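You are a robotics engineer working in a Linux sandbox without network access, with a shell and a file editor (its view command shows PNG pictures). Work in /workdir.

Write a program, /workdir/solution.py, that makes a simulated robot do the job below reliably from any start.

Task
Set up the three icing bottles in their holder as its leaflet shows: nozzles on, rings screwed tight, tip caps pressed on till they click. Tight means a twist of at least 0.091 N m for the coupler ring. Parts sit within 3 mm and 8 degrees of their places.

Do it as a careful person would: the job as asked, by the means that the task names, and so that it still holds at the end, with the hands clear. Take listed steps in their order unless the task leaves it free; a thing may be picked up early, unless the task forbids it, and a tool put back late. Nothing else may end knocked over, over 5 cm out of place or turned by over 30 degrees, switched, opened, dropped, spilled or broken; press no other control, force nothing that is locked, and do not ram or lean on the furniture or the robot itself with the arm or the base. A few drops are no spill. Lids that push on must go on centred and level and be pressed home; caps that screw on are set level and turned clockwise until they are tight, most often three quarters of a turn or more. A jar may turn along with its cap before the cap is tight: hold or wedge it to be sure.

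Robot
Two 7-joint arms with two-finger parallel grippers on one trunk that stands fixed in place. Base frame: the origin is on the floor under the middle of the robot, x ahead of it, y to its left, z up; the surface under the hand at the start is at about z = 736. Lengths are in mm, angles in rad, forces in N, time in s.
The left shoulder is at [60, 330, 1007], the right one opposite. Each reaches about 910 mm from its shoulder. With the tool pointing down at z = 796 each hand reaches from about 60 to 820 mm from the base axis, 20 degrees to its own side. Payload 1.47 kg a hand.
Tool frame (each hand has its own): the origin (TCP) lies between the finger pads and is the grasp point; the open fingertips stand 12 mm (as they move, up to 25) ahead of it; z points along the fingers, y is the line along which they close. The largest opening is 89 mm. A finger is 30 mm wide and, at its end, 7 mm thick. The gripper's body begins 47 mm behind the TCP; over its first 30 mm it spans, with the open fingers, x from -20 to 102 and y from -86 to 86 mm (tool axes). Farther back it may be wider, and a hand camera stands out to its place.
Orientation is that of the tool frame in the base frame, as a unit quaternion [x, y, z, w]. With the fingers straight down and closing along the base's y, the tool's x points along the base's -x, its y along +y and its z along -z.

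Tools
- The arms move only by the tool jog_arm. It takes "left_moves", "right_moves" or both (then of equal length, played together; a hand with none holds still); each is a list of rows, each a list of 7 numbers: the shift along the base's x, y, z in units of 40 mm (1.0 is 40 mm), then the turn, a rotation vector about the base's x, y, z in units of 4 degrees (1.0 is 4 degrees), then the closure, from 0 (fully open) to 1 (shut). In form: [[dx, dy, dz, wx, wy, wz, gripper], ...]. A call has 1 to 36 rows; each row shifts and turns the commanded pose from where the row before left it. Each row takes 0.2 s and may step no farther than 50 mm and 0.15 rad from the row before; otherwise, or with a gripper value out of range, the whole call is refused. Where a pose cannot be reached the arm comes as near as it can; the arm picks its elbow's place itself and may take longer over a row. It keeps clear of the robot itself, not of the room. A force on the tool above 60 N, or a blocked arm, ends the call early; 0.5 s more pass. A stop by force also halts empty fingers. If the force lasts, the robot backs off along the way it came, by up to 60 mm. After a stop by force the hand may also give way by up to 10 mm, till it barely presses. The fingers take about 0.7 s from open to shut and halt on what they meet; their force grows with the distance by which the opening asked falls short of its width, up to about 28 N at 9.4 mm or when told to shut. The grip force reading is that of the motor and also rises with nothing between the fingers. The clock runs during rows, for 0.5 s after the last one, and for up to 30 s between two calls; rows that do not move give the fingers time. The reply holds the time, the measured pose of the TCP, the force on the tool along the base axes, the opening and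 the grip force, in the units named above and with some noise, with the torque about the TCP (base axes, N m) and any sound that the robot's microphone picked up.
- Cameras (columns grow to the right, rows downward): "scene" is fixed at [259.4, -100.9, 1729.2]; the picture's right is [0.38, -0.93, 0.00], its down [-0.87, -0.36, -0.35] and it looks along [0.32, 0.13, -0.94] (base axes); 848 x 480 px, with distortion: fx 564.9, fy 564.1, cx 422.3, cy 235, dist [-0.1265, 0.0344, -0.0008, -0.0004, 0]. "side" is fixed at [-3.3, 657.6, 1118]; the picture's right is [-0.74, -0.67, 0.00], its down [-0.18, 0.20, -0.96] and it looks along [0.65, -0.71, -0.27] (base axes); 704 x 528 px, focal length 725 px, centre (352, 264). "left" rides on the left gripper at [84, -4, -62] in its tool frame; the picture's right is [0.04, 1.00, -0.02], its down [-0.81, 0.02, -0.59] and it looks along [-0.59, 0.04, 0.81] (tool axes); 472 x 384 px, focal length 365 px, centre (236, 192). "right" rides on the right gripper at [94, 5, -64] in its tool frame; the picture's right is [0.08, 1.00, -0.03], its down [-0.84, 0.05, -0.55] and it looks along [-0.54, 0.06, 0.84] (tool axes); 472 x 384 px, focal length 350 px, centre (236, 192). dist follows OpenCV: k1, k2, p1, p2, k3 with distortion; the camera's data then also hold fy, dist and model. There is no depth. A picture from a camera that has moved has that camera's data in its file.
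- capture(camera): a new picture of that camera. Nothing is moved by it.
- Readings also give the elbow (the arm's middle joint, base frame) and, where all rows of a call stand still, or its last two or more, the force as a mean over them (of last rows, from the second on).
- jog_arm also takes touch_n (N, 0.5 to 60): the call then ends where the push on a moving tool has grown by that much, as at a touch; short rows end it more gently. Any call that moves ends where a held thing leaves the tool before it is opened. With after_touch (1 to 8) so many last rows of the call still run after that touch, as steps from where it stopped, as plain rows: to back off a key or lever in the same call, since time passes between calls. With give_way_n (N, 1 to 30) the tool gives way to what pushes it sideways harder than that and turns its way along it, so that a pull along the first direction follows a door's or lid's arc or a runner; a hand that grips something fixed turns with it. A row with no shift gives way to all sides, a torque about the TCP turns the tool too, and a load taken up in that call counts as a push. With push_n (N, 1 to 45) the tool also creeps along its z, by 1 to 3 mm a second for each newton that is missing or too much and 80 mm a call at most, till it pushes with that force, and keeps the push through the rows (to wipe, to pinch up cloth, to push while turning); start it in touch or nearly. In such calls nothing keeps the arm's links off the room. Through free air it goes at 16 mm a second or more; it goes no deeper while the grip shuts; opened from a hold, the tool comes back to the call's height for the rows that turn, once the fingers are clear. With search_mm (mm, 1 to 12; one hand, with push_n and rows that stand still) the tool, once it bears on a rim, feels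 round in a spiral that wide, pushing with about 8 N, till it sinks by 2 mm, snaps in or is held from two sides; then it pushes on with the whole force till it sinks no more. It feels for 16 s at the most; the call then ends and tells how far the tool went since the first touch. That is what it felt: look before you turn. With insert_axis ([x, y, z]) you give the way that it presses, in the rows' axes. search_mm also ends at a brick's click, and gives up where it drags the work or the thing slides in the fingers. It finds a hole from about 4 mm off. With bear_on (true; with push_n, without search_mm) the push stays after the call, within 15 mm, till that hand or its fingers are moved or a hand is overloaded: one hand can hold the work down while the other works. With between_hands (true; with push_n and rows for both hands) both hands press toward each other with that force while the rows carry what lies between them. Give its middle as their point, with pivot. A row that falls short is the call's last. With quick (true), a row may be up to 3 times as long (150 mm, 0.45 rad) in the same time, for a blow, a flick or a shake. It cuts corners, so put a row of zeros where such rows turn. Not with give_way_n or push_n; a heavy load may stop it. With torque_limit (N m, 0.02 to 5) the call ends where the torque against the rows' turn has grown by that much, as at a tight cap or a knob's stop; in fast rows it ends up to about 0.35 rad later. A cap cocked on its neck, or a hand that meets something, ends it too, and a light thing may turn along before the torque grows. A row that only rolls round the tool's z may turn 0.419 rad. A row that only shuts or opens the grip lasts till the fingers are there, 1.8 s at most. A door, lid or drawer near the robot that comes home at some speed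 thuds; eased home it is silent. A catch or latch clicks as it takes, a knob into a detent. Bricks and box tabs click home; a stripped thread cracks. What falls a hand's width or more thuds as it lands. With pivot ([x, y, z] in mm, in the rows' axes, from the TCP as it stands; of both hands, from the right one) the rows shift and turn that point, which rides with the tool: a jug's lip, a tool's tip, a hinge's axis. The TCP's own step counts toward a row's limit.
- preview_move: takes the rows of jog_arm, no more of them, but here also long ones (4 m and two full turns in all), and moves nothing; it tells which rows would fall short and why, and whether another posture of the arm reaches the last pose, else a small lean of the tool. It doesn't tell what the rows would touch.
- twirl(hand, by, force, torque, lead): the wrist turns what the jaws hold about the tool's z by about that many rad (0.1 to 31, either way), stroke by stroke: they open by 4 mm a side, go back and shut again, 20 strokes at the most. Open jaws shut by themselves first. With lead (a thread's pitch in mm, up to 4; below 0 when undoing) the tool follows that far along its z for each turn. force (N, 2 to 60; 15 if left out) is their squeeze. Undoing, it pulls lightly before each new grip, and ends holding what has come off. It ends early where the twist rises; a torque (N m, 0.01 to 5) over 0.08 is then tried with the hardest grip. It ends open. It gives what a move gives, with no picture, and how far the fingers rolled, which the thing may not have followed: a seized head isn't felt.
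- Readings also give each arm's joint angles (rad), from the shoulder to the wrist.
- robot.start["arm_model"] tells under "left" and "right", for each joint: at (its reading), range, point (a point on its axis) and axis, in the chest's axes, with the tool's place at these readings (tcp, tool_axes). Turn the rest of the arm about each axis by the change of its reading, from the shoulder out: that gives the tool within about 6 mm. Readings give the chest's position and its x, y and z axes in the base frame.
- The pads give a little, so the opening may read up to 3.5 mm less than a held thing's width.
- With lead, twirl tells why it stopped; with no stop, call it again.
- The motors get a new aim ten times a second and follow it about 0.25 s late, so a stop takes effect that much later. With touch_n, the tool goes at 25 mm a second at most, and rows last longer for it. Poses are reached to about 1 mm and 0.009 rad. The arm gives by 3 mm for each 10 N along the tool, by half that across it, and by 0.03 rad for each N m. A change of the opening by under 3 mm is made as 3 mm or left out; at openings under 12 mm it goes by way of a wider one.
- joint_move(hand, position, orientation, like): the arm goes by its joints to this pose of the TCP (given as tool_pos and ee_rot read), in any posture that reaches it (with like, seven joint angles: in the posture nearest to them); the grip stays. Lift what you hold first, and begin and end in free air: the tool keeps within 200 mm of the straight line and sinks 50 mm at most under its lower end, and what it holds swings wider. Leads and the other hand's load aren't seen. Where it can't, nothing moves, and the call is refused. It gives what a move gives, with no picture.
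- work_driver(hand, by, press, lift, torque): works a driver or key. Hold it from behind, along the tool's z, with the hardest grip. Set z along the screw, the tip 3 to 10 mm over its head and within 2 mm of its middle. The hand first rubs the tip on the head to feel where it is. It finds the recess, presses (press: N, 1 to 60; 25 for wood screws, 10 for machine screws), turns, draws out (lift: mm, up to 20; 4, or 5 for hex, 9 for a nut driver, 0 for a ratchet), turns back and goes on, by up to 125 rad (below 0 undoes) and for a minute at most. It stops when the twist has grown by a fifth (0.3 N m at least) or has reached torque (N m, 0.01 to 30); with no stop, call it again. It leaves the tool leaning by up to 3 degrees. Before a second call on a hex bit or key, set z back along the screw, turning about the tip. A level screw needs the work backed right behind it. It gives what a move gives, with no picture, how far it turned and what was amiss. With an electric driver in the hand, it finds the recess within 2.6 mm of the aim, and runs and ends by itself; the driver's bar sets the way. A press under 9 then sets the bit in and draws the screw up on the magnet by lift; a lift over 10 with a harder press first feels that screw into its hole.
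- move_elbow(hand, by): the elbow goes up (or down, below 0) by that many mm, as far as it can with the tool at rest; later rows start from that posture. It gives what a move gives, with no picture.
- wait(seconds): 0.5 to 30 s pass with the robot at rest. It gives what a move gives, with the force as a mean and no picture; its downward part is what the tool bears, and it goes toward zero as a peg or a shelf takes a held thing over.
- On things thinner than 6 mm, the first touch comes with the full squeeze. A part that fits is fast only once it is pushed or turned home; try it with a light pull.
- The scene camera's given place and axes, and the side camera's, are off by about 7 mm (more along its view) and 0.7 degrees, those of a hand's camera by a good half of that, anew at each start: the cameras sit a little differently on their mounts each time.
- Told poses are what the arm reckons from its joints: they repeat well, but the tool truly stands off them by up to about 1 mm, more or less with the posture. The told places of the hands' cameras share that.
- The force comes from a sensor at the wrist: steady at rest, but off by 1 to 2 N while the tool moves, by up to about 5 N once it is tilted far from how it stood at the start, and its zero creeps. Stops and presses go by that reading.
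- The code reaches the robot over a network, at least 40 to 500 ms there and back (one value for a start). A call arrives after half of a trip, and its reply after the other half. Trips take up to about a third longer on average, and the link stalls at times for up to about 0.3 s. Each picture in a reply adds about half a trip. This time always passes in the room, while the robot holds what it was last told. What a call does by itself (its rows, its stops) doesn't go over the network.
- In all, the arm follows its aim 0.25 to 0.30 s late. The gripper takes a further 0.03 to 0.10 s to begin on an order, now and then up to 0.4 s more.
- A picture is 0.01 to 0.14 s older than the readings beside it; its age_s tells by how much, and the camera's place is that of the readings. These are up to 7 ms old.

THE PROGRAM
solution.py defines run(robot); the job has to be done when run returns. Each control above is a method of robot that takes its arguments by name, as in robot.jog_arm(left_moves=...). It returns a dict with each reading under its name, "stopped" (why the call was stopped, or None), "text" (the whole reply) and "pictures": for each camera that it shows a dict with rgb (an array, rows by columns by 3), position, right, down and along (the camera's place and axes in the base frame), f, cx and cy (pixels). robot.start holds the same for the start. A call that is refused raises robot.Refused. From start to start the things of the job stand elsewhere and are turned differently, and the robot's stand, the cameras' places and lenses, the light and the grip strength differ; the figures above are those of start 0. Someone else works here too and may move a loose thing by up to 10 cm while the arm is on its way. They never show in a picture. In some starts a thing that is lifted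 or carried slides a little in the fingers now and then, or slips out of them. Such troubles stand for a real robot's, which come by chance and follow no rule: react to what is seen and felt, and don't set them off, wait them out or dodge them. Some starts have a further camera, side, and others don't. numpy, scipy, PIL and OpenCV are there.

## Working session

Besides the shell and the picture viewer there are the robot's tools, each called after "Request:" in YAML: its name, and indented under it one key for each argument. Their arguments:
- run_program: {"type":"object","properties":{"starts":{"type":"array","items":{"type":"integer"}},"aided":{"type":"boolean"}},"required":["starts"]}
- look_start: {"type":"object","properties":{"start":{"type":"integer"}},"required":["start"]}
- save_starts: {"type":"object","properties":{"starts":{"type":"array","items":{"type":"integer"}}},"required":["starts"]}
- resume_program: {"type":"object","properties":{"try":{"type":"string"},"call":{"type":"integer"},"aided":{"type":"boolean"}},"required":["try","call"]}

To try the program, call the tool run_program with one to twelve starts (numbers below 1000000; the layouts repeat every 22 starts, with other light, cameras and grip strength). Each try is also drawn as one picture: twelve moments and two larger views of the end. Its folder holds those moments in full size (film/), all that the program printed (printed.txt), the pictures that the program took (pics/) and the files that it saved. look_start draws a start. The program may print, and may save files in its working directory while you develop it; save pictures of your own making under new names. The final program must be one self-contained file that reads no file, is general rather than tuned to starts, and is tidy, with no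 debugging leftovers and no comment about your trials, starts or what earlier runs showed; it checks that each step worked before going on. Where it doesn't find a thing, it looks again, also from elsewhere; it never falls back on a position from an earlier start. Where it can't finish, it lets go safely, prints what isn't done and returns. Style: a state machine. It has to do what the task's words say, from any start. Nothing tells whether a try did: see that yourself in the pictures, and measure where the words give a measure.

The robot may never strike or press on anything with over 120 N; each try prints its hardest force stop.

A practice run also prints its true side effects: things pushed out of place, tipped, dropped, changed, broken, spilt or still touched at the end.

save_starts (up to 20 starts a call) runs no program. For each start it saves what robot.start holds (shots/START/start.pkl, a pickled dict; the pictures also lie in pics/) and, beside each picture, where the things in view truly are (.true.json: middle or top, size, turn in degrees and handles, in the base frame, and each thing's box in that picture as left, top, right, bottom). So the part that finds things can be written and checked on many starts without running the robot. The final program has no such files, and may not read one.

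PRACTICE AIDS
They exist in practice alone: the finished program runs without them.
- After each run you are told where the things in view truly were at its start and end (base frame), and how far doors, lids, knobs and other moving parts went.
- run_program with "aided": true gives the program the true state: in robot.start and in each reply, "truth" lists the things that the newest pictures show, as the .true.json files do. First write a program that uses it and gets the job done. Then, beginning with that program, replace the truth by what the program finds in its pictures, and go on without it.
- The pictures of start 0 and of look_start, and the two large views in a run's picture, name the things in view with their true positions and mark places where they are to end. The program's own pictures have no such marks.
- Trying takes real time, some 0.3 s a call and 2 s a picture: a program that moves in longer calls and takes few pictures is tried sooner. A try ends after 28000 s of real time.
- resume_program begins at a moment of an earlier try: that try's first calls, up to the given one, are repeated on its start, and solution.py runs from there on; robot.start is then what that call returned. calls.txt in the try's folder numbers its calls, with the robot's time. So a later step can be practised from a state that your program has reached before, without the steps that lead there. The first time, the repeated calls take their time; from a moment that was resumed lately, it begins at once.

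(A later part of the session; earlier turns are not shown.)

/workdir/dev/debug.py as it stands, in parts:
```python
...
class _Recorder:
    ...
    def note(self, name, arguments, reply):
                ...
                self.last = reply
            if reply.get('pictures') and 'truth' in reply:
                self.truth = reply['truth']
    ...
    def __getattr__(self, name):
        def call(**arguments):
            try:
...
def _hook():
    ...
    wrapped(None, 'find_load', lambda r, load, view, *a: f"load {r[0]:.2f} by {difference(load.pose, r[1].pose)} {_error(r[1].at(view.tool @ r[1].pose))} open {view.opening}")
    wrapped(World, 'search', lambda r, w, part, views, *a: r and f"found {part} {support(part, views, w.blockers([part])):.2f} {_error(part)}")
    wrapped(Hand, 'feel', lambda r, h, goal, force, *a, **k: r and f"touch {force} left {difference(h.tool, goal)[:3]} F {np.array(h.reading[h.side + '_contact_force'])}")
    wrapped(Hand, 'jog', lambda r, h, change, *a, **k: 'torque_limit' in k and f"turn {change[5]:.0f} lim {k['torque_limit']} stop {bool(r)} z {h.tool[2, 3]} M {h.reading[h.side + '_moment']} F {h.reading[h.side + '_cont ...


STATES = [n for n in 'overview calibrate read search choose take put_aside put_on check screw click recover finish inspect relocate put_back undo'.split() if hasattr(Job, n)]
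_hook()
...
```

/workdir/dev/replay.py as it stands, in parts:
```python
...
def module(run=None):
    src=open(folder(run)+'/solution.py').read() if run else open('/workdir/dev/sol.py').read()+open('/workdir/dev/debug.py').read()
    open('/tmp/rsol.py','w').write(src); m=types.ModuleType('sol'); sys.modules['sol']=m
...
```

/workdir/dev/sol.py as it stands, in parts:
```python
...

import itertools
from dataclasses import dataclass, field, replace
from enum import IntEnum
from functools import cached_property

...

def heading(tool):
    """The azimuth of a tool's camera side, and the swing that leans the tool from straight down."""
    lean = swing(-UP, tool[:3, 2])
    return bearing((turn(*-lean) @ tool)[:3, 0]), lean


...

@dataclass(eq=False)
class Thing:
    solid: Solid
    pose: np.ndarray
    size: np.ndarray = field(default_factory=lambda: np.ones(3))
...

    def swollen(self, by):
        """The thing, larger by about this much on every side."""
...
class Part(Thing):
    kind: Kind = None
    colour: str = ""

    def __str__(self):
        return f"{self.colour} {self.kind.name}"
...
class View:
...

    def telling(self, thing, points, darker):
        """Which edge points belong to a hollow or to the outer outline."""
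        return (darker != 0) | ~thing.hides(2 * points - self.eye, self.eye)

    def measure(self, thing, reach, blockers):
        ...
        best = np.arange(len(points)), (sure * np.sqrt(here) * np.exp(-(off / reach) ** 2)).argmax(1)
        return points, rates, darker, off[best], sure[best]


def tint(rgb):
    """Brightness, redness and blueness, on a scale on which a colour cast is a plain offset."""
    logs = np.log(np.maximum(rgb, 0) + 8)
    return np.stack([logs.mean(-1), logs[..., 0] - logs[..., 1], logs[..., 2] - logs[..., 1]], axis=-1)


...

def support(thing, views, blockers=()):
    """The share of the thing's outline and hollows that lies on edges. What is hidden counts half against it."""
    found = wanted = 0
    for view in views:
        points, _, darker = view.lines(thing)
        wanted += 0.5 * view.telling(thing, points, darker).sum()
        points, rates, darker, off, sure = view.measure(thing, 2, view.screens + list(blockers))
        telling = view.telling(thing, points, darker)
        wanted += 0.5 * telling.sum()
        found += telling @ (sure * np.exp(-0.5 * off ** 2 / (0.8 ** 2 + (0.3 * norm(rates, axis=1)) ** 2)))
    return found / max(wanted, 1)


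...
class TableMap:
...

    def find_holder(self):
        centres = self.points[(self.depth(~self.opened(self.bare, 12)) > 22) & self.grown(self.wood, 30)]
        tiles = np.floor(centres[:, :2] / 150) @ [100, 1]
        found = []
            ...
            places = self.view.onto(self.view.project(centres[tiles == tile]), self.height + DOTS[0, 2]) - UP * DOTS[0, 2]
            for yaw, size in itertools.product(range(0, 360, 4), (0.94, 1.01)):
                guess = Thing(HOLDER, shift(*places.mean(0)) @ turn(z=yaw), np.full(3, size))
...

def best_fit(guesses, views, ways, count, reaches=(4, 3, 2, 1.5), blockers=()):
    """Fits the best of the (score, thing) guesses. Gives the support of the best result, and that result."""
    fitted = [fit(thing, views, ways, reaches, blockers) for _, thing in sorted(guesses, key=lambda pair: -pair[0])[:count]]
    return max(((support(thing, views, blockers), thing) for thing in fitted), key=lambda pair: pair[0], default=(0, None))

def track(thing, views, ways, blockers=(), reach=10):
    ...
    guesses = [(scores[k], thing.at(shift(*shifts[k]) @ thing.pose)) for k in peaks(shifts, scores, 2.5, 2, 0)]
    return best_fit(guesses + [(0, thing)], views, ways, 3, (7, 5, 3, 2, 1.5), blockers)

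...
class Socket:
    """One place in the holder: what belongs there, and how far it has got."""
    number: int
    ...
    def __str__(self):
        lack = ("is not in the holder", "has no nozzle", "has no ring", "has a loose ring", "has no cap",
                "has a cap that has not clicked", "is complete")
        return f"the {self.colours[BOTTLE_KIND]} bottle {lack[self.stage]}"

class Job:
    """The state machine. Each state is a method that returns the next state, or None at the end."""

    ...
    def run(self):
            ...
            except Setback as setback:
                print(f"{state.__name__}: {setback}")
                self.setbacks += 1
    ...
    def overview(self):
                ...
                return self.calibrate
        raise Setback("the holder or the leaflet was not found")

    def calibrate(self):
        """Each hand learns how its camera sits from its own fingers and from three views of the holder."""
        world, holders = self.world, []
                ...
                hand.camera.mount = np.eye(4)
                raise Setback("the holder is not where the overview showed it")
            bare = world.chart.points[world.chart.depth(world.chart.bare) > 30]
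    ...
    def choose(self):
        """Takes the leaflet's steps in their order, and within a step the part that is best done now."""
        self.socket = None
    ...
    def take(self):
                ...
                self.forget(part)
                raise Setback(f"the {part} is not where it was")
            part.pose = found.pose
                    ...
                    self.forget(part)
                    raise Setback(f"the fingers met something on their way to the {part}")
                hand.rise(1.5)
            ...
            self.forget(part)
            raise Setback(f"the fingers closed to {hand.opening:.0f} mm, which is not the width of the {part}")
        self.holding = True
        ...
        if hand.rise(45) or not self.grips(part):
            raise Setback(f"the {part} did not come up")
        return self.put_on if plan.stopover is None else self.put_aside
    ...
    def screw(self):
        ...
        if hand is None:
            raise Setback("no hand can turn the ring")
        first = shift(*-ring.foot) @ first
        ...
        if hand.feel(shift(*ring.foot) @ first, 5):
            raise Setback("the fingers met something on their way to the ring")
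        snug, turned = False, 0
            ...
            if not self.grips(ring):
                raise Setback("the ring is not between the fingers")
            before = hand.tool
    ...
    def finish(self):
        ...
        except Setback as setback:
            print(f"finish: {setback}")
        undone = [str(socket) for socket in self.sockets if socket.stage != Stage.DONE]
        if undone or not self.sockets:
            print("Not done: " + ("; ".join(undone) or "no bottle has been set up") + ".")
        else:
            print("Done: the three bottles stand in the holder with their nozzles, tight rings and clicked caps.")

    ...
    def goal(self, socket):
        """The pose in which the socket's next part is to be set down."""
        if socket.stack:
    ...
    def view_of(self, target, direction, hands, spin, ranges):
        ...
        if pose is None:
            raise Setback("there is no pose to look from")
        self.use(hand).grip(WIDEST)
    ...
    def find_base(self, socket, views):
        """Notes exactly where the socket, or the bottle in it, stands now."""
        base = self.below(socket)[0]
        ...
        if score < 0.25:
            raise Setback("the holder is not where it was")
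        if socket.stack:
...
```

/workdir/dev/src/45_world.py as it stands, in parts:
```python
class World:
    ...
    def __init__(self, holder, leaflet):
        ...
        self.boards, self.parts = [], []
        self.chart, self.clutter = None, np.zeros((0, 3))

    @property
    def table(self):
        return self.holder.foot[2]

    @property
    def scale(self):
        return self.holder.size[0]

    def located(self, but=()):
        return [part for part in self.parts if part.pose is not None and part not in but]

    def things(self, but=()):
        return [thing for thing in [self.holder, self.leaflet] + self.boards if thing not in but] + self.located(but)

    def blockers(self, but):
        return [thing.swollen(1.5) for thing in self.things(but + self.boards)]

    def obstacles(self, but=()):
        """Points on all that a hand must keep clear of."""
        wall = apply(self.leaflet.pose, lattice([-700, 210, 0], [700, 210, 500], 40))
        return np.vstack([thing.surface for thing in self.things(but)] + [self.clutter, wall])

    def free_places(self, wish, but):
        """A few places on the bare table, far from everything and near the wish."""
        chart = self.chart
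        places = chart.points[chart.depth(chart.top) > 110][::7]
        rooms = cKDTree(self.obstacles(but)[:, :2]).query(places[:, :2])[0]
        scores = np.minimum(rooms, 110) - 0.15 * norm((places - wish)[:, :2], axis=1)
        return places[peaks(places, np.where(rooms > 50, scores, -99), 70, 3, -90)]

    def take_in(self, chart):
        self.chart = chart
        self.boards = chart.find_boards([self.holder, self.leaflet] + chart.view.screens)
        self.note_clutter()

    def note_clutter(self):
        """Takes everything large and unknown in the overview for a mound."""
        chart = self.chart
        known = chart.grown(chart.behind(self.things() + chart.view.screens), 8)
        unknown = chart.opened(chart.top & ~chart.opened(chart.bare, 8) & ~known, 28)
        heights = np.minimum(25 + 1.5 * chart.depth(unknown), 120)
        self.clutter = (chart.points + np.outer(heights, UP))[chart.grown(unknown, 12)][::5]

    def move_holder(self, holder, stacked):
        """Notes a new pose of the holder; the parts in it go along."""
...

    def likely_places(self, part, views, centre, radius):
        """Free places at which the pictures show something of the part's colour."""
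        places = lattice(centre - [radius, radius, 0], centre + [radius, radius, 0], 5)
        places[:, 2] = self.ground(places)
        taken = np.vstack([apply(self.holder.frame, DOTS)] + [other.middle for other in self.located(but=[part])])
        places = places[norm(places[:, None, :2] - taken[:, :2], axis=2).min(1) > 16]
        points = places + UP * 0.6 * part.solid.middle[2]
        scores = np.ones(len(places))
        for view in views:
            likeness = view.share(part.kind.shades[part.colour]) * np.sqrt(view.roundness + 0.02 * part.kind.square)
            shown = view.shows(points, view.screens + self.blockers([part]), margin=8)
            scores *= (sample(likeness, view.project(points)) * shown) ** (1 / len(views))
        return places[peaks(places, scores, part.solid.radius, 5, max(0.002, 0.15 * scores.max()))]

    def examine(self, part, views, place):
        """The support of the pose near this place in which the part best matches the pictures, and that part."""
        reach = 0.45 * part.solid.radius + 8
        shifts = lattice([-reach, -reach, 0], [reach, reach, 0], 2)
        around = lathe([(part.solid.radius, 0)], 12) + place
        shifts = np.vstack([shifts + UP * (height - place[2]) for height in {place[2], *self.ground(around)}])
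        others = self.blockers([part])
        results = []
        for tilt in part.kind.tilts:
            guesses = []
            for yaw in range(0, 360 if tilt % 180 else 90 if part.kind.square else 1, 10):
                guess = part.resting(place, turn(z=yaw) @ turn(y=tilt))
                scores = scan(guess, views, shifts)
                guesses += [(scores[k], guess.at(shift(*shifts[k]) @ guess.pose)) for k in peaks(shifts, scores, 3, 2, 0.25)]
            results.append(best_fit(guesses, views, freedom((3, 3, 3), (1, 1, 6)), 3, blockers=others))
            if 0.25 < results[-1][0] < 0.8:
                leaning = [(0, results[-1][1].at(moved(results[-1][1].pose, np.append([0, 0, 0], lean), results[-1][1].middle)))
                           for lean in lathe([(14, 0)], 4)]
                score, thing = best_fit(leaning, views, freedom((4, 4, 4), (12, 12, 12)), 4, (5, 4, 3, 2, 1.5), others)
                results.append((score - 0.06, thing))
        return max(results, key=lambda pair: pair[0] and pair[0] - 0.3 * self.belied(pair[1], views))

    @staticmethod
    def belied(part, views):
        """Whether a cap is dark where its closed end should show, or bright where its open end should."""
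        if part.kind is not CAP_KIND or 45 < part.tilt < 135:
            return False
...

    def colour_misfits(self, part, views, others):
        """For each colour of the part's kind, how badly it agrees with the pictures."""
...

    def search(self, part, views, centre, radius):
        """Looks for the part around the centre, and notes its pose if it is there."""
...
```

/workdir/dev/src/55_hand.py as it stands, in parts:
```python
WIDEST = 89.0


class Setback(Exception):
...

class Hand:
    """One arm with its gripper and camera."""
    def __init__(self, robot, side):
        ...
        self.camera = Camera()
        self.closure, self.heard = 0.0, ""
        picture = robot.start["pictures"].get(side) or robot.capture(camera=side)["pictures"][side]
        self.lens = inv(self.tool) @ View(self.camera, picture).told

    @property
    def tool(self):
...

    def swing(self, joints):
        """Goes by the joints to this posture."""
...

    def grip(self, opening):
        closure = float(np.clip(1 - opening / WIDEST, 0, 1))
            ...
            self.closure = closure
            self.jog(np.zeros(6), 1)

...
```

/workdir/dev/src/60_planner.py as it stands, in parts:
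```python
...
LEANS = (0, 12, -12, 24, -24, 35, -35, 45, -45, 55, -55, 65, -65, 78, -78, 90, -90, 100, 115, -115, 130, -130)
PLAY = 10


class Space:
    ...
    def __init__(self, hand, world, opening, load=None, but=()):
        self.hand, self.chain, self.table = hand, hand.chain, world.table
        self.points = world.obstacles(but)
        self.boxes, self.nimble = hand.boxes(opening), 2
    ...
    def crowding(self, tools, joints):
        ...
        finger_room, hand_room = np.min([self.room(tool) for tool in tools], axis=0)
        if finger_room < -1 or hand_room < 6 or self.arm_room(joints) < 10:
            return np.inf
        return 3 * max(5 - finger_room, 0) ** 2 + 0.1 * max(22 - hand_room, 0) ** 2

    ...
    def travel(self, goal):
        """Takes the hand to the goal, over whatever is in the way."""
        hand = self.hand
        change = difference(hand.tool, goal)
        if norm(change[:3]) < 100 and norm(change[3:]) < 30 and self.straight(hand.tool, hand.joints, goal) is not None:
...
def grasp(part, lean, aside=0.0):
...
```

```bash
cd /workdir/dev; python3 - <<'E'
import ed
ed.sub('10','''def heading(tool):
    """The azimuth of a tool's camera side, and the swing that leans the tool from straight down."""
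    lean = swing(-UP, tool[:3, 2])
    return bearing((turn(*-lean) @ tool)[:3, 0]), lean
''','''def near(a, b, length, angle):
    """Whether two poses lie within this length and angle of each other."""
    change = difference(a, b)
    return norm(change[:3]) < length and norm(change[3:]) < angle
''')
ed.sub('30','''def support(thing, views, blockers=()):
    """The share of the thing's outline and hollows that lies on edges. What is hidden counts half against it."""
    found = wanted = 0
    for view in views:
        points, _, darker = view.lines(thing)
        wanted += 0.5 * view.telling(thing, points, darker).sum()
        points, rates, darker, off, sure = view.measure(thing, 2, view.screens + list(blockers))
        telling = view.telling(thing, points, darker)
        wanted += 0.5 * telling.sum()
        found += telling @ (sure * np.exp(-0.5 * off ** 2 / (0.8 ** 2 + (0.3 * norm(rates, axis=1)) ** 2)))
    return found / max(wanted, 1)
''','''def support(thing, views, blockers=(), hidden=0.5):
    """The share of the thing's outline and hollows that lies on edges. What is hidden counts so much against it."""
    found = wanted = 0
    for view in views:
        points, _, darker = view.lines(thing)
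        wanted += hidden * ((darker != 0) | view.outermost(thing, points)).sum()
        agreement, hollow, outer = view.agreement(thing, blockers)
        wanted += (1 - hidden) * (hollow | outer).sum()
        found += agreement[hollow | outer].sum()
    return found / max(wanted, 1)


def evidence(thing, views, blockers):
    """Like the support, but fair between poses that show more or fewer inner lines."""
    agreement, _, outer = np.hstack([view.agreement(thing, blockers) for view in views])
    return (agreement - 0.3 * (1 - outer)).sum() / max(outer.sum(), 1)
''','''    def telling(self, thing, points, darker):
        """Which edge points belong to a hollow or to the outer outline."""
        return (darker != 0) | ~thing.hides(2 * points - self.eye, self.eye)
''','''    def outermost(self, thing, points):
        """Which edge points have nothing of the thing behind them."""
        return ~thing.hides(2 * points - self.eye, self.eye)
''','''        return points, rates, darker, off[best], sure[best]
''','''        return points, rates, darker, off[best], sure[best]

    def agreement(self, thing, blockers):
        """For each visible line point: how well it lies on an edge, and whether it is of a hollow or the outer outline."""
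        points, rates, darker, off, sure = self.measure(thing, 2, self.screens + list(blockers))
        closeness = np.exp(-0.5 * off ** 2 / (0.8 ** 2 + (0.3 * norm(rates, axis=1)) ** 2))
        return sure * closeness, darker != 0, self.outermost(thing, points)
''')
ed.sub('40','''    def find_holder(self):
        centres = self.points[(self.depth(~self.opened(self.bare, 12)) > 22) & self.grown(self.wood, 30)]
''','''    def find_holder(self, before=None):
        """Looks for the holder anywhere, or near where it stood before."""
        centres = self.points[(self.depth(~self.opened(self.bare, 12)) > 22) & self.grown(self.wood, 45 if before else 30)]
        yaws, sizes = range(0, 360, 4), (0.94, 1.01)
        if before:
            centres = centres[norm(centres - before.foot, axis=1) < 180]
            yaws, sizes = bearing(before.pose[:, 0]) + np.arange(-88, 89, 2), before.size[:1]
''',"itertools.product(range(0, 360, 4), (0.94, 1.01))","itertools.product(yaws, sizes)",
"def best_fit(guesses, views, ways, count, reaches=(4, 3, 2, 1.5), blockers=()):","def best_fit(guesses, views, ways, count, reaches=(4, 3, 2, 1.5), blockers=(), hidden=0.5):",
"    return max(((support(thing, views, blockers), thing) for thing in fitted), key=lambda pair: pair[0], default=(0, None))",
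"    results = [(support(thing, views, blockers, hidden), thing) for thing in fitted]\n    return max(results, key=lambda pair: pair[0], default=(0, None))",
"(7, 5, 3, 2, 1.5), blockers)","(7, 5, 3, 2, 1.5), blockers, hidden=0.15)")
s=open('src/45_world.py').read()
a=s.index('    def likely_places'); b=s.index('    def colour_misfits'); c=s.index('    def search')
s=s[:a]+'''    def likely_places(self, part, views, centre, radius):
        """Free places at which the pictures show something of the part's colour."""
        places = lattice(centre - [radius, radius, 0], centre + [radius, radius, 0], 5)
        places[:, 2] = self.ground(places)
        taken = np.vstack([apply(self.holder.frame, DOTS)] + [other.middle for other in self.located(but=[part])])
        places = places[norm(places[:, None, :2] - taken[:, :2], axis=2).min(1) > 16]
        points = places + UP * 0.6 * part.solid.middle[2]
        scores = np.where(self.open_ground[self.chart.cells(places)], 1, 0.2)
        for view in views:
            likeness = view.share(part.kind.shades[part.colour]) * np.sqrt(view.roundness + 0.02 * part.kind.square)
            shown = view.shows(points, view.screens + self.blockers([part]), margin=8)
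            scores *= (sample(likeness, view.project(points)) * shown) ** (1 / len(views))
        return places[peaks(places, scores, part.solid.radius, 5, max(0.002, 0.15 * scores.max()))]

    def examine(self, part, views, place, tilts):
        """The part in the pose near this place that best matches the pictures, with its support."""
        reach = 0.45 * part.solid.radius + 8
        shifts = lattice([-reach, -reach, 0], [reach, reach, 0], 2 if part.kind.square else 1.4)
        around = lathe([(part.solid.radius, 0)], 12) + place
        shifts = np.vstack([shifts + UP * (height - place[2]) for height in {place[2], *self.ground(around)}])
        others = self.blockers([part])
        results = []
        for tilt in tilts:
            guesses = []
            for yaw in range(0, 360 if tilt % 180 else 90 if part.kind.square else 1, 10):
                guess = part.resting(place, turn(z=yaw) @ turn(y=tilt))
                scores = scan(guess, views, shifts)
                guesses += [(scores[k], guess.at(shift(*shifts[k]) @ guess.pose)) for k in peaks(shifts, scores, 3, 2, 0.2)]
            score, level = best_fit(guesses, views, freedom((3, 3, 3), (1, 1, 6)), 3, blockers=others)
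            if score < 0.25:
                continue
            results.append((0, level))
            if tilt == 90:
                results.append((0, fit(level.turned(UP * 180), views, freedom((3, 3, 3), (1, 1, 6)), blockers=others)))
            if score < 0.8:
                leaning = [(0, level.turned(lean)) for lean in lathe([(14, 0)], 4)]
                results.append((0.07, best_fit(leaning, views, freedom((4, 4, 4), (12, 12, 12)), 4, (5, 4, 3, 2, 1.5), others)[1]))
        if not results:
            return 0, None
        ranked = sorted(((evidence(thing, views, others) - odds, thing) for odds, thing in results), key=lambda pair: -pair[0])
        merit, best = ranked[0]
        rival = max((other for other, thing in ranked if angle_between(thing.axis, best.axis) > 45), default=0)
        return support(best, views, others), replace(best, doubtful=best.tilt > 5 or rival > merit - 0.12)

'''+s[b:c]+'''    def search(self, part, views, places, tilts):
        """Looks for the part at these places, and notes its pose if it is there."""
        best = self.SURE
        for place in places:
            score, found = self.examine(part, views, place, tilts)
            if score > best and all(view.shows(found.corners, view.screens).mean() > 0.8 for view in views):
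                others = self.located(but=[part])
                misfits = self.colour_misfits(found, views, others)
                free = all(distance(found.middle, other.middle) > 0.45 * other.kind.width + 6 for other in others)
                if free and misfits[part.colour] <= min(14, *misfits.values()):
                    best, part.pose, part.doubtful = score, found.pose, found.doubtful or score < 0.58
            if best > 0.7:
                break
        return best > self.SURE


'''
open('src/45_world.py','w').write(s)
ed.sub('45',"self.chart, self.clutter = None, np.zeros((0, 3))","self.chart = self.clutter = self.open_ground = None",
"[chart.grown(unknown, 12)][::5]\n","[chart.grown(unknown, 12)][::5]\n        self.open_ground = chart.top & ~chart.grown(unknown, 24)\n")
ed.sub('20','''    def swollen(self, by):''','''    def turned(self, rotation):
        return self.at(moved(self.pose, np.append([0, 0, 0], rotation), self.middle))

    def swollen(self, by):''')
ed.sub('25','''    colour: str = ""
''','''    colour: str = ""
    doubtful: bool = False  # whether it needs a closer look to tell how it lies
''')
s=open('src/55_hand.py').read()
a=s.index('    def call('); b=s.index('    def swing')
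s=s[:a]+'''    @property
    def push(self):
        """How hard the tool pushes down."""
        return self.reading[self.side + "_contact_force"][2]

    @property
    def twist(self):
        """How hard the tool twists clockwise."""
        return self.reading[self.side + "_moment"][2]

    def call(self, control, **arguments):
        """Runs one of the robot's controls. Gives the reason if it was stopped."""
        try:
            self.reading = control(**arguments)
        except self.robot.Refused as refusal:
            raise Setback(f"a move was refused ({refusal})") from refusal
        self.heard += "".join(line for line in self.reading["text"].splitlines() if line.startswith("heard"))
        return self.reading["stopped"]

    def jog(self, steps, **stops):
        """Shifts and turns the tool by these steps, in mm and degrees. Gives the reason if it was stopped."""
        rows = [[*map(float, np.divide(step, [40, 40, 40, 4, 4, 4])), self.closure] for step in steps]
        for first in range(0, len(rows), 36):
            stop = self.call(self.robot.jog_arm, **{self.side + "_moves": rows[first:first + 36]}, **stops)
            if stop:
                return stop
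        return None

    def steps(self, goals, length):
        """The steps that lead straight from goal to goal."""
        steps = []
        for start, goal in zip([self.tool] + goals, goals):
            change = difference(start, goal)
            count = int(max(norm(change[:3]) / length, norm(change[3:]) / 7)) + 1
            steps += [change / count] * count
        return steps

    def move(self, goal):
        """Goes straight through free air."""
        stop = self.jog(self.steps([goal], 30) + [STILL])
        if stop:
            raise Setback(stop)

    def feel(self, goal, force, direction=-UP):
        """Lines up with the goal, and goes there in this direction until something is touched. Tells whether it was."""
        lined_up = shift(*direction * (direction @ (self.tool - goal)[:3, 3])) @ goal
        return bool(self.jog(self.steps([lined_up, goal], 4) + [STILL], touch_n=force))

    def feel_round(self):
        """Feels round in a spiral for the way down."""
        self.jog([STILL] * 2, push_n=8, search_mm=5, insert_axis=[0, 0, -1])

    def rise(self, by):
        return self.jog(self.steps([shift(z=by) @ self.tool], 20))

'''+s[b:]
open('src/55_hand.py','w').write(s)
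ed.sub('55',"WIDEST = 89.0\n","WIDEST = 89.0\nSTILL = np.zeros(6)\n","self.jog(np.zeros(6), 1)","self.jog([STILL])",
'''        self.closure, self.heard = 0.0, ""
''','''        self.closure, self.heard = 0.0, ""
        self.aim, self.mishaps = self.rest, []  # the pose last travelled to, and those after which something went wrong
''','''View(self.camera, picture).told
''','''View(self.camera, picture).told
        self.partner = self.body().at(self.rest).surface * [1, -1, 1]  # points on the other hand, at its rest
''')
ed.sub('60',"self.points = world.obstacles(but)","self.points = np.vstack([world.obstacles(but), hand.partner])",
"        if finger_room < -1 or hand_room < 6 or self.arm_room(joints) < 10:","        too_close = apply(tools[0], self.corners)[..., 0].min() < self.chain.shoulder[0] + 70\n        if finger_room < -1 or hand_room < 6 or too_close or self.arm_room(joints) < 10:",
"        return 3 * max(5 - finger_room, 0) ** 2 + 0.1 * max(22 - hand_room, 0) ** 2","        mishaps = sum(near(tools[0], mishap, 50, 30) for mishap in self.hand.mishaps)\n        return 3 * max(5 - finger_room, 0) ** 2 + 0.1 * max(22 - hand_room, 0) ** 2 + 12 * mishaps",
'''        hand = self.hand
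        change = difference(hand.tool, goal)
        if norm(change[:3]) < 100 and norm(change[3:]) < 30 and self.straight(hand.tool, hand.joints, goal) is not None:
            return hand.move(goal, still=1)''','''        hand = self.hand
        hand.aim = goal
        if near(hand.tool, goal, 100, 30) and self.straight(hand.tool, hand.joints, goal) is not None:
            return hand.move(goal)''',"                return hand.move(goal, still=1)","                return hand.move(goal)",
'''    lowest = kind.lowest * scale if part.tilt > 45 else max(kind.lowest * scale, 2)
    tips = tips[((corners[..., 2] >= lowest) & (apply(part.pose, corners)[..., 2] >= part.corners[:, 2].min() + 1.8)).all(1)]
''','''    clear = (corners[..., 2] >= kind.lowest * scale) & (apply(part.pose, corners)[..., 2] >= part.corners[:, 2].min() + 3.3)
    depths = tips @ tool[:3, 2] - (part.solid.corners @ tool[:3, 2]).min() * scale
    tips = tips[clear.all(1) & (depths < FINGER_DEPTH)]
''',"PLAY = 10\n","PLAY = 10          # by how much the open fingers are wider than a part\nFINGER_DEPTH = 62  # how far behind the fingertips a part may reach\n",
"    return [above @ shift(z=-40 - angle_between(tool[:3, 2], -UP) / 2), above, tool]","    high = shift(z=40 * load.kind.square) @ above @ shift(z=-40 - angle_between(tool[:3, 2], -UP) / 2)\n    return [high, above, tool]",
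"    stopover: np.ndarray = None  # where it is to be put down, if it can't go to its place in one grip\n","    stopover: np.ndarray = None  # where it is to be put down, if it can't go to its place in one grip\n    setbacks: int = 0\n",
'''        goals = [goal for goal in goals if (goal @ inv(plan.hold))[2, 2] < -0.3]
''','''        tips = apply(inv(plan.hold), [[side, 0, fingertip(plan.opening)] for side in (-15, 15)])
        goals = [goal for goal in goals if (goal @ inv(plan.hold))[2, 2] < -0.15 and apply(goal, tips)[:, 2].min() > self.world.table + 1]
''',
'''    def viewpoint(self, hand, target, direction, spin=0.0, ranges=(300,)):
        """The cost and pose in which the hand, high over everything, looks at the target about along the direction."""''','''    def viewpoint(self, hand, target, direction, spin, ranges, height):
        """The cost and pose in which the hand, at least so high, looks at the target about along the direction."""''',
"space.table + 140:","space.table + height:")
ed.sub('debug.py',"lambda r, h, change, *a, **k: 'torque_limit' in k and f\"turn {change[5]:.0f}","lambda r, h, steps, *a, **k: 'torque_limit' in k and f\"turn {np.sum(steps, 0)[5]:.0f}",
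"relocate put_back undo","relocate study","{_error(part)}\")","{_error(part)} {'doubtful' * part.doubtful}\")",
"    wrapped(Hand, 'feel',","    wrapped(Job, 'press', lambda r, j: f'pressed {j.hand.heard}')\n    wrapped(Job, 'stereo', lambda r, j, t: f'stereo {t}')\n    wrapped(Hand, 'feel',")
E
cat > src/70_job.py <<'E'
# ---------------------------------------------------------------------------------------------
# The job
# ---------------------------------------------------------------------------------------------

STACK = (BOTTLE_KIND, NOZZLE_KIND, RING_KIND, CAP_KIND)
SNUG, TIGHT, FIRM = 0.08, 0.12, 0.18  # twists in N m: at which to slow down, which is enough, and at which to stop
PITCH = 3.2
HARDEST_PRESS = 44
ON_FOOT = freedom((4, 4, 1.5), (0, 0, 4))
SLIDING = freedom((4, 4, 0), (0, 0, 4))


class Stage(IntEnum):
    BOTTLE = 0
    NOZZLE = 1
    RING = 2
    SCREW = 3
    CAP = 4
    CLICK = 5
    DONE = 6


@dataclass(eq=False)
class Socket:
    """One place in the holder: what belongs there, and how far it has got."""
    number: int
    colours: dict
    stack: list = field(default_factory=list)
    stage: Stage = Stage.BOTTLE
    turned: float = 0.0
    inspected: bool = False
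    setbacks: Counter = field(default_factory=Counter)

    def __str__(self):
        lack = ("is not in the holder", "has no nozzle", "has no ring", "has a loose ring", "has no cap",
                "has a cap that has not clicked", "is complete")
        return f"the {self.colours[BOTTLE_KIND]} bottle {lack[self.stage]}"

    def pop(self):
        self.stage = (Stage.BOTTLE, Stage.NOZZLE, Stage.RING, Stage.CAP)[len(self.stack) - 1]
        return self.stack.pop()


class Job:
    """The state machine. Each state is a method that returns the next state, or None at the end."""

    def __init__(self, robot):
        self.robot = robot
        self.hands = [Hand(robot, side) for side in ("left", "right")]
        self.hand = self.hands[0]      # the hand at work; the other one is at its rest
        self.scene = Camera()
        self.lookout = None            # the hand that takes the overviews, if the scene camera is of no use
        self.world = self.planner = self.dots = None
        self.sockets, self.socket = [], None
        self.plan, self.holding = None, False
        self.clues, self.given_up = [], []
        self.holder_lost = False
        self.setbacks = 0

    def run(self):
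        state = self.overview
        while state:
            try:
                state = state()
            except Setback as setback:
                print(f"{state.__name__}: {setback}")
                self.setbacks += 1
                if self.socket:
                    self.socket.setbacks[self.socket.stage] += 1
                state = self.recover if self.world and self.setbacks < (30 if self.sockets else 5) else self.finish

    # ----- states: getting to know the table

    def overview(self):
        for hand in self.hands:
            hand.grip(WIDEST)
        for self.lookout in (None, *self.hands):
            for hand in self.hands:
                hand.swing_to(hand.rest)
            chart = TableMap(self.wide_view(), USUAL_TABLE)
            (holder_score, holder), (paper_score, paper) = chart.find_holder(), chart.find_leaflet()
            if holder_score > 0.4 and paper_score > 0.25:
                self.world = World(holder, replace(paper, solid=LEAFLET))
                self.world.take_in(chart)
                self.planner = Planner(self.hands, self.world)
                return self.calibrate
        raise Setback("the holder or the leaflet was not found")

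    def calibrate(self):
        """Each hand learns how its camera sits from its own fingers and from three views of the holder."""
        world, holders = self.world, []
        ways = freedom((20, 20, 20), (0, 0, 5), growth=[[0.05] * 3], mount=(5, 0.5))
        for hand in self.hands[::-1]:
            target = apply(world.holder.frame, [0, 0, DOTS[0, 2]])
            views = [self.view_of(target, self.slant(hand, target, outward, sideways), [hand], spin, (length, 330))
                     for outward, sideways, spin, length in ((5, -25, -45, 280), (25, 0, 0, 230), (5, 25, 45, 280))]
            guess = holders[0] if holders else track(world.holder, views, ON_FOOT, reach=30)[1]
            holder = fit(guess, views, ways, (30, 20, 14, 9, 6, 4, 3, 2, 1.5, 1.5))
            if min(support(holder, [view]) for view in views) < 0.45 or not near(holder.pose, guess.pose, 25, 3):
                hand.camera.mount = np.eye(4)
                raise Setback("the holder is not where the overview showed it")
            bare = world.chart.points[world.chart.depth(world.chart.bare) > 30]
            hand.camera.table = np.median(np.vstack([tint(v.colours(bare[v.shows(bare, v.screens)])) for v in views]), axis=0)
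            holders.append(holder)
        world.holder = replace(holder, pose=moved(holder.pose, difference(holder.pose, holders[0].pose) / 2, holder.foot),
                               size=(holder.size + holders[0].size) / 2)
        self.dots = dot_colours(holder, views)
        if not self.lookout:
            fit(world.holder, [world.chart.view], freedom(mount=(8, 0.7)), (14, 12, 9, 6, 4, 3, 2))
        chart = TableMap(world.chart.view, world.table)
        world.leaflet.pose = (chart.find_leaflet()[1] or world.leaflet).pose
        world.take_in(chart)
        return self.read

    def read(self):
        """Reads from the leaflet which bottle, nozzle and cap belong to each of the holder's dots."""
        world = self.world
        sheet = world.leaflet.pose @ SHEET
        for sideways, downward in ((0, 0.3), (0.5, 0.6), (-0.5, 0.6)):
            direction = unit(sheet[:3, :3] @ [sideways, 0, -1] - downward * UP)
            view = self.view_of(apply(sheet, [-22, 105, 0]), direction, self.hands, 150, (270, 320, 380))
            legend = read_leaflet(world.leaflet, view)
            if legend:
                legend[RING_KIND] = ("white",) * 3
                columns = [legend[HOLDER].index(dot) for dot in self.dots]
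                self.sockets = [Socket(k, {kind: legend[kind][column] for kind in STACK}) for k, column in enumerate(columns)]
                world.parts = [Part(kind.solids[colour], None, world.holder.size, kind, colour)
                               for kind in (BOTTLE_KIND, CAP_KIND, RING_KIND, NOZZLE_KIND) for colour in sorted(legend[kind])]
                return self.search
        raise Setback("the leaflet could not be read")

    def search(self):
        """Finds the parts whose place is unknown: where they were lost, where an overview hints, and then all over."""
        world = self.world
        for places, thorough in ((self.clues, False), (self.hinted_places(), False), (self.clues, True),
                                 (self.hinted_places(), True), (lattice([400, -550], [800, 550], 220), False)):
            for place in places:
                centre = np.append(place[:2], world.table)
                with suppress(NoView):
                    views = self.stereo(centre + 15 * UP, 60 * thorough)
                    world.boards = [fit(board, views, BOARD_WAYS, (7, 5, 3, 2), world.blockers([])) for board in world.boards]
                    for part in self.missing():
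                        tilts = part.kind.tilts + ODD_TILTS * thorough
                        world.search(part, views, world.likely_places(part, views, centre, 220), tilts)
                if not self.missing():
                    break
            if not self.missing():
                break
        for part in self.missing():
            print(f"search: the {part} was not found")
            self.given_up.append(part)
        self.clues = []
        world.note_clutter()
        return self.choose

    def study(self):
        """Looks closely, from three sides, at a part that may not stand upright."""
        part = self.doubtful()[0]
        hand = min(self.hands, key=lambda hand: distance(part.middle, hand.chain.shoulder))
        outward, views = bearing(part.middle - hand.chain.shoulder), []
        for spin in np.sort(wrap(bearing(-part.axis) - outward + np.array([0, 120, 240]))):
            direction = apply(turn(z=outward + spin) @ turn(y=40), -UP)
            ranges = np.array([170, 210, 260]) + 1.5 * part.solid.radius
            with suppress(NoView):
                views.append(self.view_of(part.middle, direction, [hand], spin, ranges, height=50))
        views = [view for view in views if view.shows(part.corners, self.world.blockers([part])).mean() > 0.5]
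        place = np.append(part.middle[:2], self.world.ground(part.middle[None]))
        if len(views) > 1 and not any(self.world.search(part, views, [place], tilts) for tilts in (part.kind.tilts, ODD_TILTS)):
            self.forget(part)
            raise Setback(f"the {part} is not where it seemed to be")
        part.doubtful = False
        return self.choose

    def relocate(self):
        """Finds the holder again after it has been moved."""
        world = self.world
        self.park()
        chart = TableMap(self.wide_view(), world.table)
        world.move_holder(chart.find_holder(world.holder)[1] or world.holder, self.stacked())
        views = self.stereo(world.holder.middle)
        score, holder = track(world.holder, views, SLIDING, world.blockers([world.holder]), reach=25)
        if score < 0.4:
            raise Setback("the holder was not found again")
        world.move_holder(holder, self.stacked())
        world.take_in(chart)
        self.holder_lost = False
        return self.choose

    # ----- states: bringing a part to its place

    def choose(self):
        """Takes the leaflet's steps in their order, and within a step the part that is best done now."""
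        self.socket = None
        if self.holder_lost:
            return self.relocate
        if self.missing() or self.doubtful():
            return self.search if self.missing() else self.study
        due = [socket for socket in self.sockets if socket.stage < Stage.DONE and socket.setbacks[socket.stage] < 9]
        for socket in due:
            if socket.stage in (Stage.SCREW, Stage.CLICK):
                self.socket = socket
                return self.screw if socket.stage == Stage.SCREW else self.click
        pairs = [(socket, part) for socket in due for part in self.world.located(but=self.stacked())
                 if part.kind is STACK[len(socket.stack)] and part.colour == socket.colours[part.kind]]
        if not pairs:
            return self.inspect
        pairs = [(socket, part) for socket, part in pairs if socket.stage == min(other.stage for other, _ in pairs)]
        plans = [(socket, self.planner.direct(part, self.goal(socket), self.below(socket))) for socket, part in pairs]
        if not all(plan for _, plan in plans):
            stuck = [pair for pair in pairs if not any(plan and plan.part is pair[1] for _, plan in plans)]
            plans += [(socket, self.planner.indirect(part)) for socket, part in stuck]
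        if not any(plan for _, plan in plans):
            self.socket, part = pairs[0]
            self.forget(part)
            raise Setback(f"the {part} can't be taken as it lies")
        self.socket, self.plan = max((pair for pair in plans if pair[1]), key=lambda pair: pair[1].urgency)
        return self.take

    def take(self):
        plan, part = self.plan, self.plan.part
        hand = self.use(plan.hand)
        hand.grip(plan.opening)
        Space(hand, self.world, plan.opening).travel(approach(part, part.pose @ inv(plan.hold))[0])
        ways = freedom((4, 4, 2), (8, 8, 0)) if 6 < part.tilt < 45 else ON_FOOT
        views = []
        for number in (1, 2):
            views.append(hand.look())
            score, found = track(part, views, ways, self.world.blockers([part]), reach=8 if number == 1 else 2)
            if score < 0.33 or distance(found.middle, part.middle) > 6:
                self.forget(part)
                raise Setback(f"the {part} is not where it was")
            part.pose = found.pose
            goal = approach(part, part.pose @ inv(plan.hold))[number]
            if hand.feel(goal, 5, goal[:3, 2]):
                if number == 1 or distance(hand.tool[:3, 3], goal[:3, 3]) > 3:
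                    self.forget(part)
                    raise Setback(f"the fingers met something on their way to the {part}")
                hand.rise(2.5)
        hand.grip(0)
        if not self.grips(part):
            self.forget(part)
            raise Setback(f"the fingers closed to {hand.opening:.0f} mm, which is not the width of the {part}")
        self.holding = True
        plan.hold = shift(*(inv(hand.tool) @ goal)[:3, 3] * [1, 0, 1]) @ plan.hold
        if hand.rise(45) or not self.grips(part):
            raise Setback(f"the {part} did not come up")
        return self.put_on if plan.stopover is None else self.put_aside

    def put_aside(self):
        """Puts the held part on the table, to be taken again with another grip."""
        plan, hand = self.plan, self.hand
        view = hand.look()
        if self.grips(plan.part):
            plan.hold = find_load(plan.load, view)[1].pose
        stopover = self.planner.set_aside([plan], (0, 90, 102, 114, 180))
        if stopover is None:
            raise Setback(f"there is no place to put the {plan.part} down")
        tool = stopover.stopover @ inv(plan.hold)
        self.carry(shift(z=40) @ tool)
        hand.feel(shift(z=-50) @ tool, 4)
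        self.let_go()
        plan.part.pose = stopover.stopover
        self.forget(plan.part)
        self.socket.setbacks[self.socket.stage] += 1
        hand.move(hand.tool @ shift(z=-40))
        hand.rise(70)
        return self.choose

    def put_on(self):
        plan, hand, socket, part = self.plan, self.hand, self.socket, self.plan.part
        spin, views = self.hover(), []
        for number in range(3):
            views.append(hand.look())
            slid = self.find_load(views[-1])
            self.find_base(socket, views[-2:])
            if slid:
                spin = self.hover()
            _, above, seat = delivery(plan.load, self.goal(socket) @ spin)
            if number == 2 or near(hand.tool, above, 4, 3):
                break
            hand.move(above)
        hand.heard = ""
        touched = hand.feel(shift(z=-12) @ seat, 4)
        if hand.tool[2, 3] > seat[2, 3] + 3 and self.grips(part) and (part.kind is BOTTLE_KIND or plan.setbacks):
            hand.feel_round()
        short = hand.tool[2, 3] - seat[2, 3]
        if not self.grips(part) or not touched or short > (8 if part.kind is BOTTLE_KIND else 3):
            raise Setback(f"the {part} did not go into its seat ({short:+.0f} mm)")
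        if part.kind is CAP_KIND:
            self.press()
        high, above, _ = delivery(plan.load, hand.tool @ plan.hold)
        self.let_go()
        self.note_seated()
        hand.move(above)
        hand.move(high)
        return self.check

    def check(self):
        """Makes sure that the socket's top part sits in its place. Looks again from elsewhere before it doubts that."""
        socket, part = self.socket, self.socket.stack[-1]
        for again in (False, True):
            views = self.stereo(part.middle) if again else [self.hand.look()]
            if again:
                self.find_base(socket, views)
            score, found = track(part, views, freedom((3, 3, 1 + 3 * again), (4, 4, 3)), self.world.blockers([part]), 4)
            if score > 0.33 and distance(found.middle, part.middle) < 4 and found.tilt < 7:
                return self.choose
        socket.pop()
        if score > 0.5:
            part.pose = found.pose
        else:
            self.forget(part)
        raise Setback(f"the {part} does not sit in its place")

    # ----- states: making a part fast

    def screw(self):
        socket, ring = self.socket, self.socket.stack[-1]
        hand, first, sweep = self.planner.strokes(ring, socket.stack)
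        if hand is None:
            raise Setback("no hand can turn the ring")
        first = shift(*-ring.foot) @ first
        opening = RING_KIND.width * self.world.scale + PLAY
        self.use(hand).grip(opening)
        Space(hand, self.world, opening).travel(shift(*ring.foot) @ first @ shift(z=-70))
        self.find_base(socket, [hand.look()])
        if hand.feel(shift(*ring.foot) @ first, 5, first[:3, 2]):
            raise Setback("the fingers met something on their way to the ring")
        home = socket.stack[0].foot[2] + RING_KIND.home * self.world.scale
        snug = False
        for _ in range(40):
            angle, pace, limit = (min(sweep, 40), 2, FIRM) if snug else (min(sweep, 280), 8, SNUG)
            stopped, twist = self.stroke(angle, pace, limit)
            ring.pose = shift(z=home + max(5.6 - PITCH * socket.turned / 360, 0) - ring.foot[2]) @ ring.pose
            if snug and (stopped or twist > TIGHT):
                if socket.turned > 200 or socket.setbacks[Stage.SCREW] > 2:
                    break
                self.stroke(-min(self.rolled(first), 120), 6, 2 * FIRM)
                raise Setback("the ring jammed before it was down")
            if socket.turned > 1500 + 300 * socket.setbacks[Stage.SCREW]:
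                raise Setback("the ring turns on without getting tight")
            hand.grip(opening)
            snug, back = stopped, self.rolled(first)
            if not snug or sweep - back < 40:
                change = difference(hand.tool, shift(*ring.foot) @ turn(z=-back) @ first) + [0, 0, 0, 0, 0, back]
                count = int(abs(back) / 8) + 1
                hand.jog([change / count] * count)
        else:
            raise Setback("the ring turns too stiffly")
        hand.grip(opening)
        ring.pose = shift(z=home - ring.foot[2]) @ ring.pose
        socket.stage = Stage.CAP
        hand.move(hand.tool @ shift(z=-70))
        return self.check

    def click(self):
        """Presses the cap home with the shut fingertips."""
        socket, cap = self.socket, self.socket.stack[-1]
        hand, tool = self.planner.poke(cap)
        if hand is None:
            raise Setback("no hand can press the cap")
        tool = shift(*-cap.foot) @ tool
        self.use(hand).grip(0)
        Space(hand, self.world, 0).travel(shift(*cap.foot) @ shift(z=25) @ tool @ shift(z=-30))
        self.find_base(socket, [hand.look()])
        hand.heard = ""
        if hand.feel(shift(*cap.foot) @ shift(z=-9) @ tool, 4):
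            self.press()
        if not self.clicked():
            socket.setbacks[Stage.CLICK] += 2
            raise Setback(f"the {cap} did not click")
        socket.stage = Stage.DONE
        hand.move(hand.aim)
        return self.check

    # ----- states: when something has gone wrong, and the end

    def recover(self):
        hand, plan = self.hand, self.plan
        hand.mishaps.append(hand.aim)
        if not self.holding:
            if hand.closure == 1:
                hand.grip(hand.opening + PLAY)
                hand.jog(hand.steps([hand.tool @ shift(z=-30)], 20))
            hand.rise(np.clip(self.world.table + 190 - hand.tool[2, 3], 0, 70))
            return self.choose if self.sockets else self.overview
        plan.setbacks += 1
        plan.part.pose = hand.tool @ plan.hold
        hand.rise(np.clip(self.world.table + 150 - plan.part.foot[2], 0, 50))
        if hand.opening < 4:
            self.let_go()
            if distance(plan.part.foot[:2], self.goal(self.socket)[:2, 3]) < 10:
                self.note_seated()
                return self.check
            self.forget(plan.part)
            return self.choose
        if plan.setbacks > 6:
            return self.finish
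        if self.grips(plan.part) and plan.stopover is None and plan.setbacks < 2 and not self.holder_lost:
            return self.put_on
        if not self.grips(plan.part) and plan.setbacks == 1:
            plan.hold = inv(hand.tool) @ shift(z=-0.8 * plan.part.solid.middle[2]) @ hand.tool @ plan.hold
        return self.put_aside

    def inspect(self):
        """Looks over the finished bottles once more."""
        for socket in self.sockets:
            if socket.stage == Stage.DONE and not socket.inspected:
                self.socket, socket.inspected = socket, True
                target = socket.stack[-1].middle
                self.view_of(target, self.slant(self.hand, target, 10, 35), self.hands, 70, (230, 280, 340))
                return self.check
        return self.finish

    def finish(self):
        try:
            if self.holding:
                self.hand.feel(shift(z=self.world.table - self.hand.tool[2, 3]) @ self.hand.tool, 4)
                self.let_go()
                self.hand.rise(90)
            if self.world:
                self.park()
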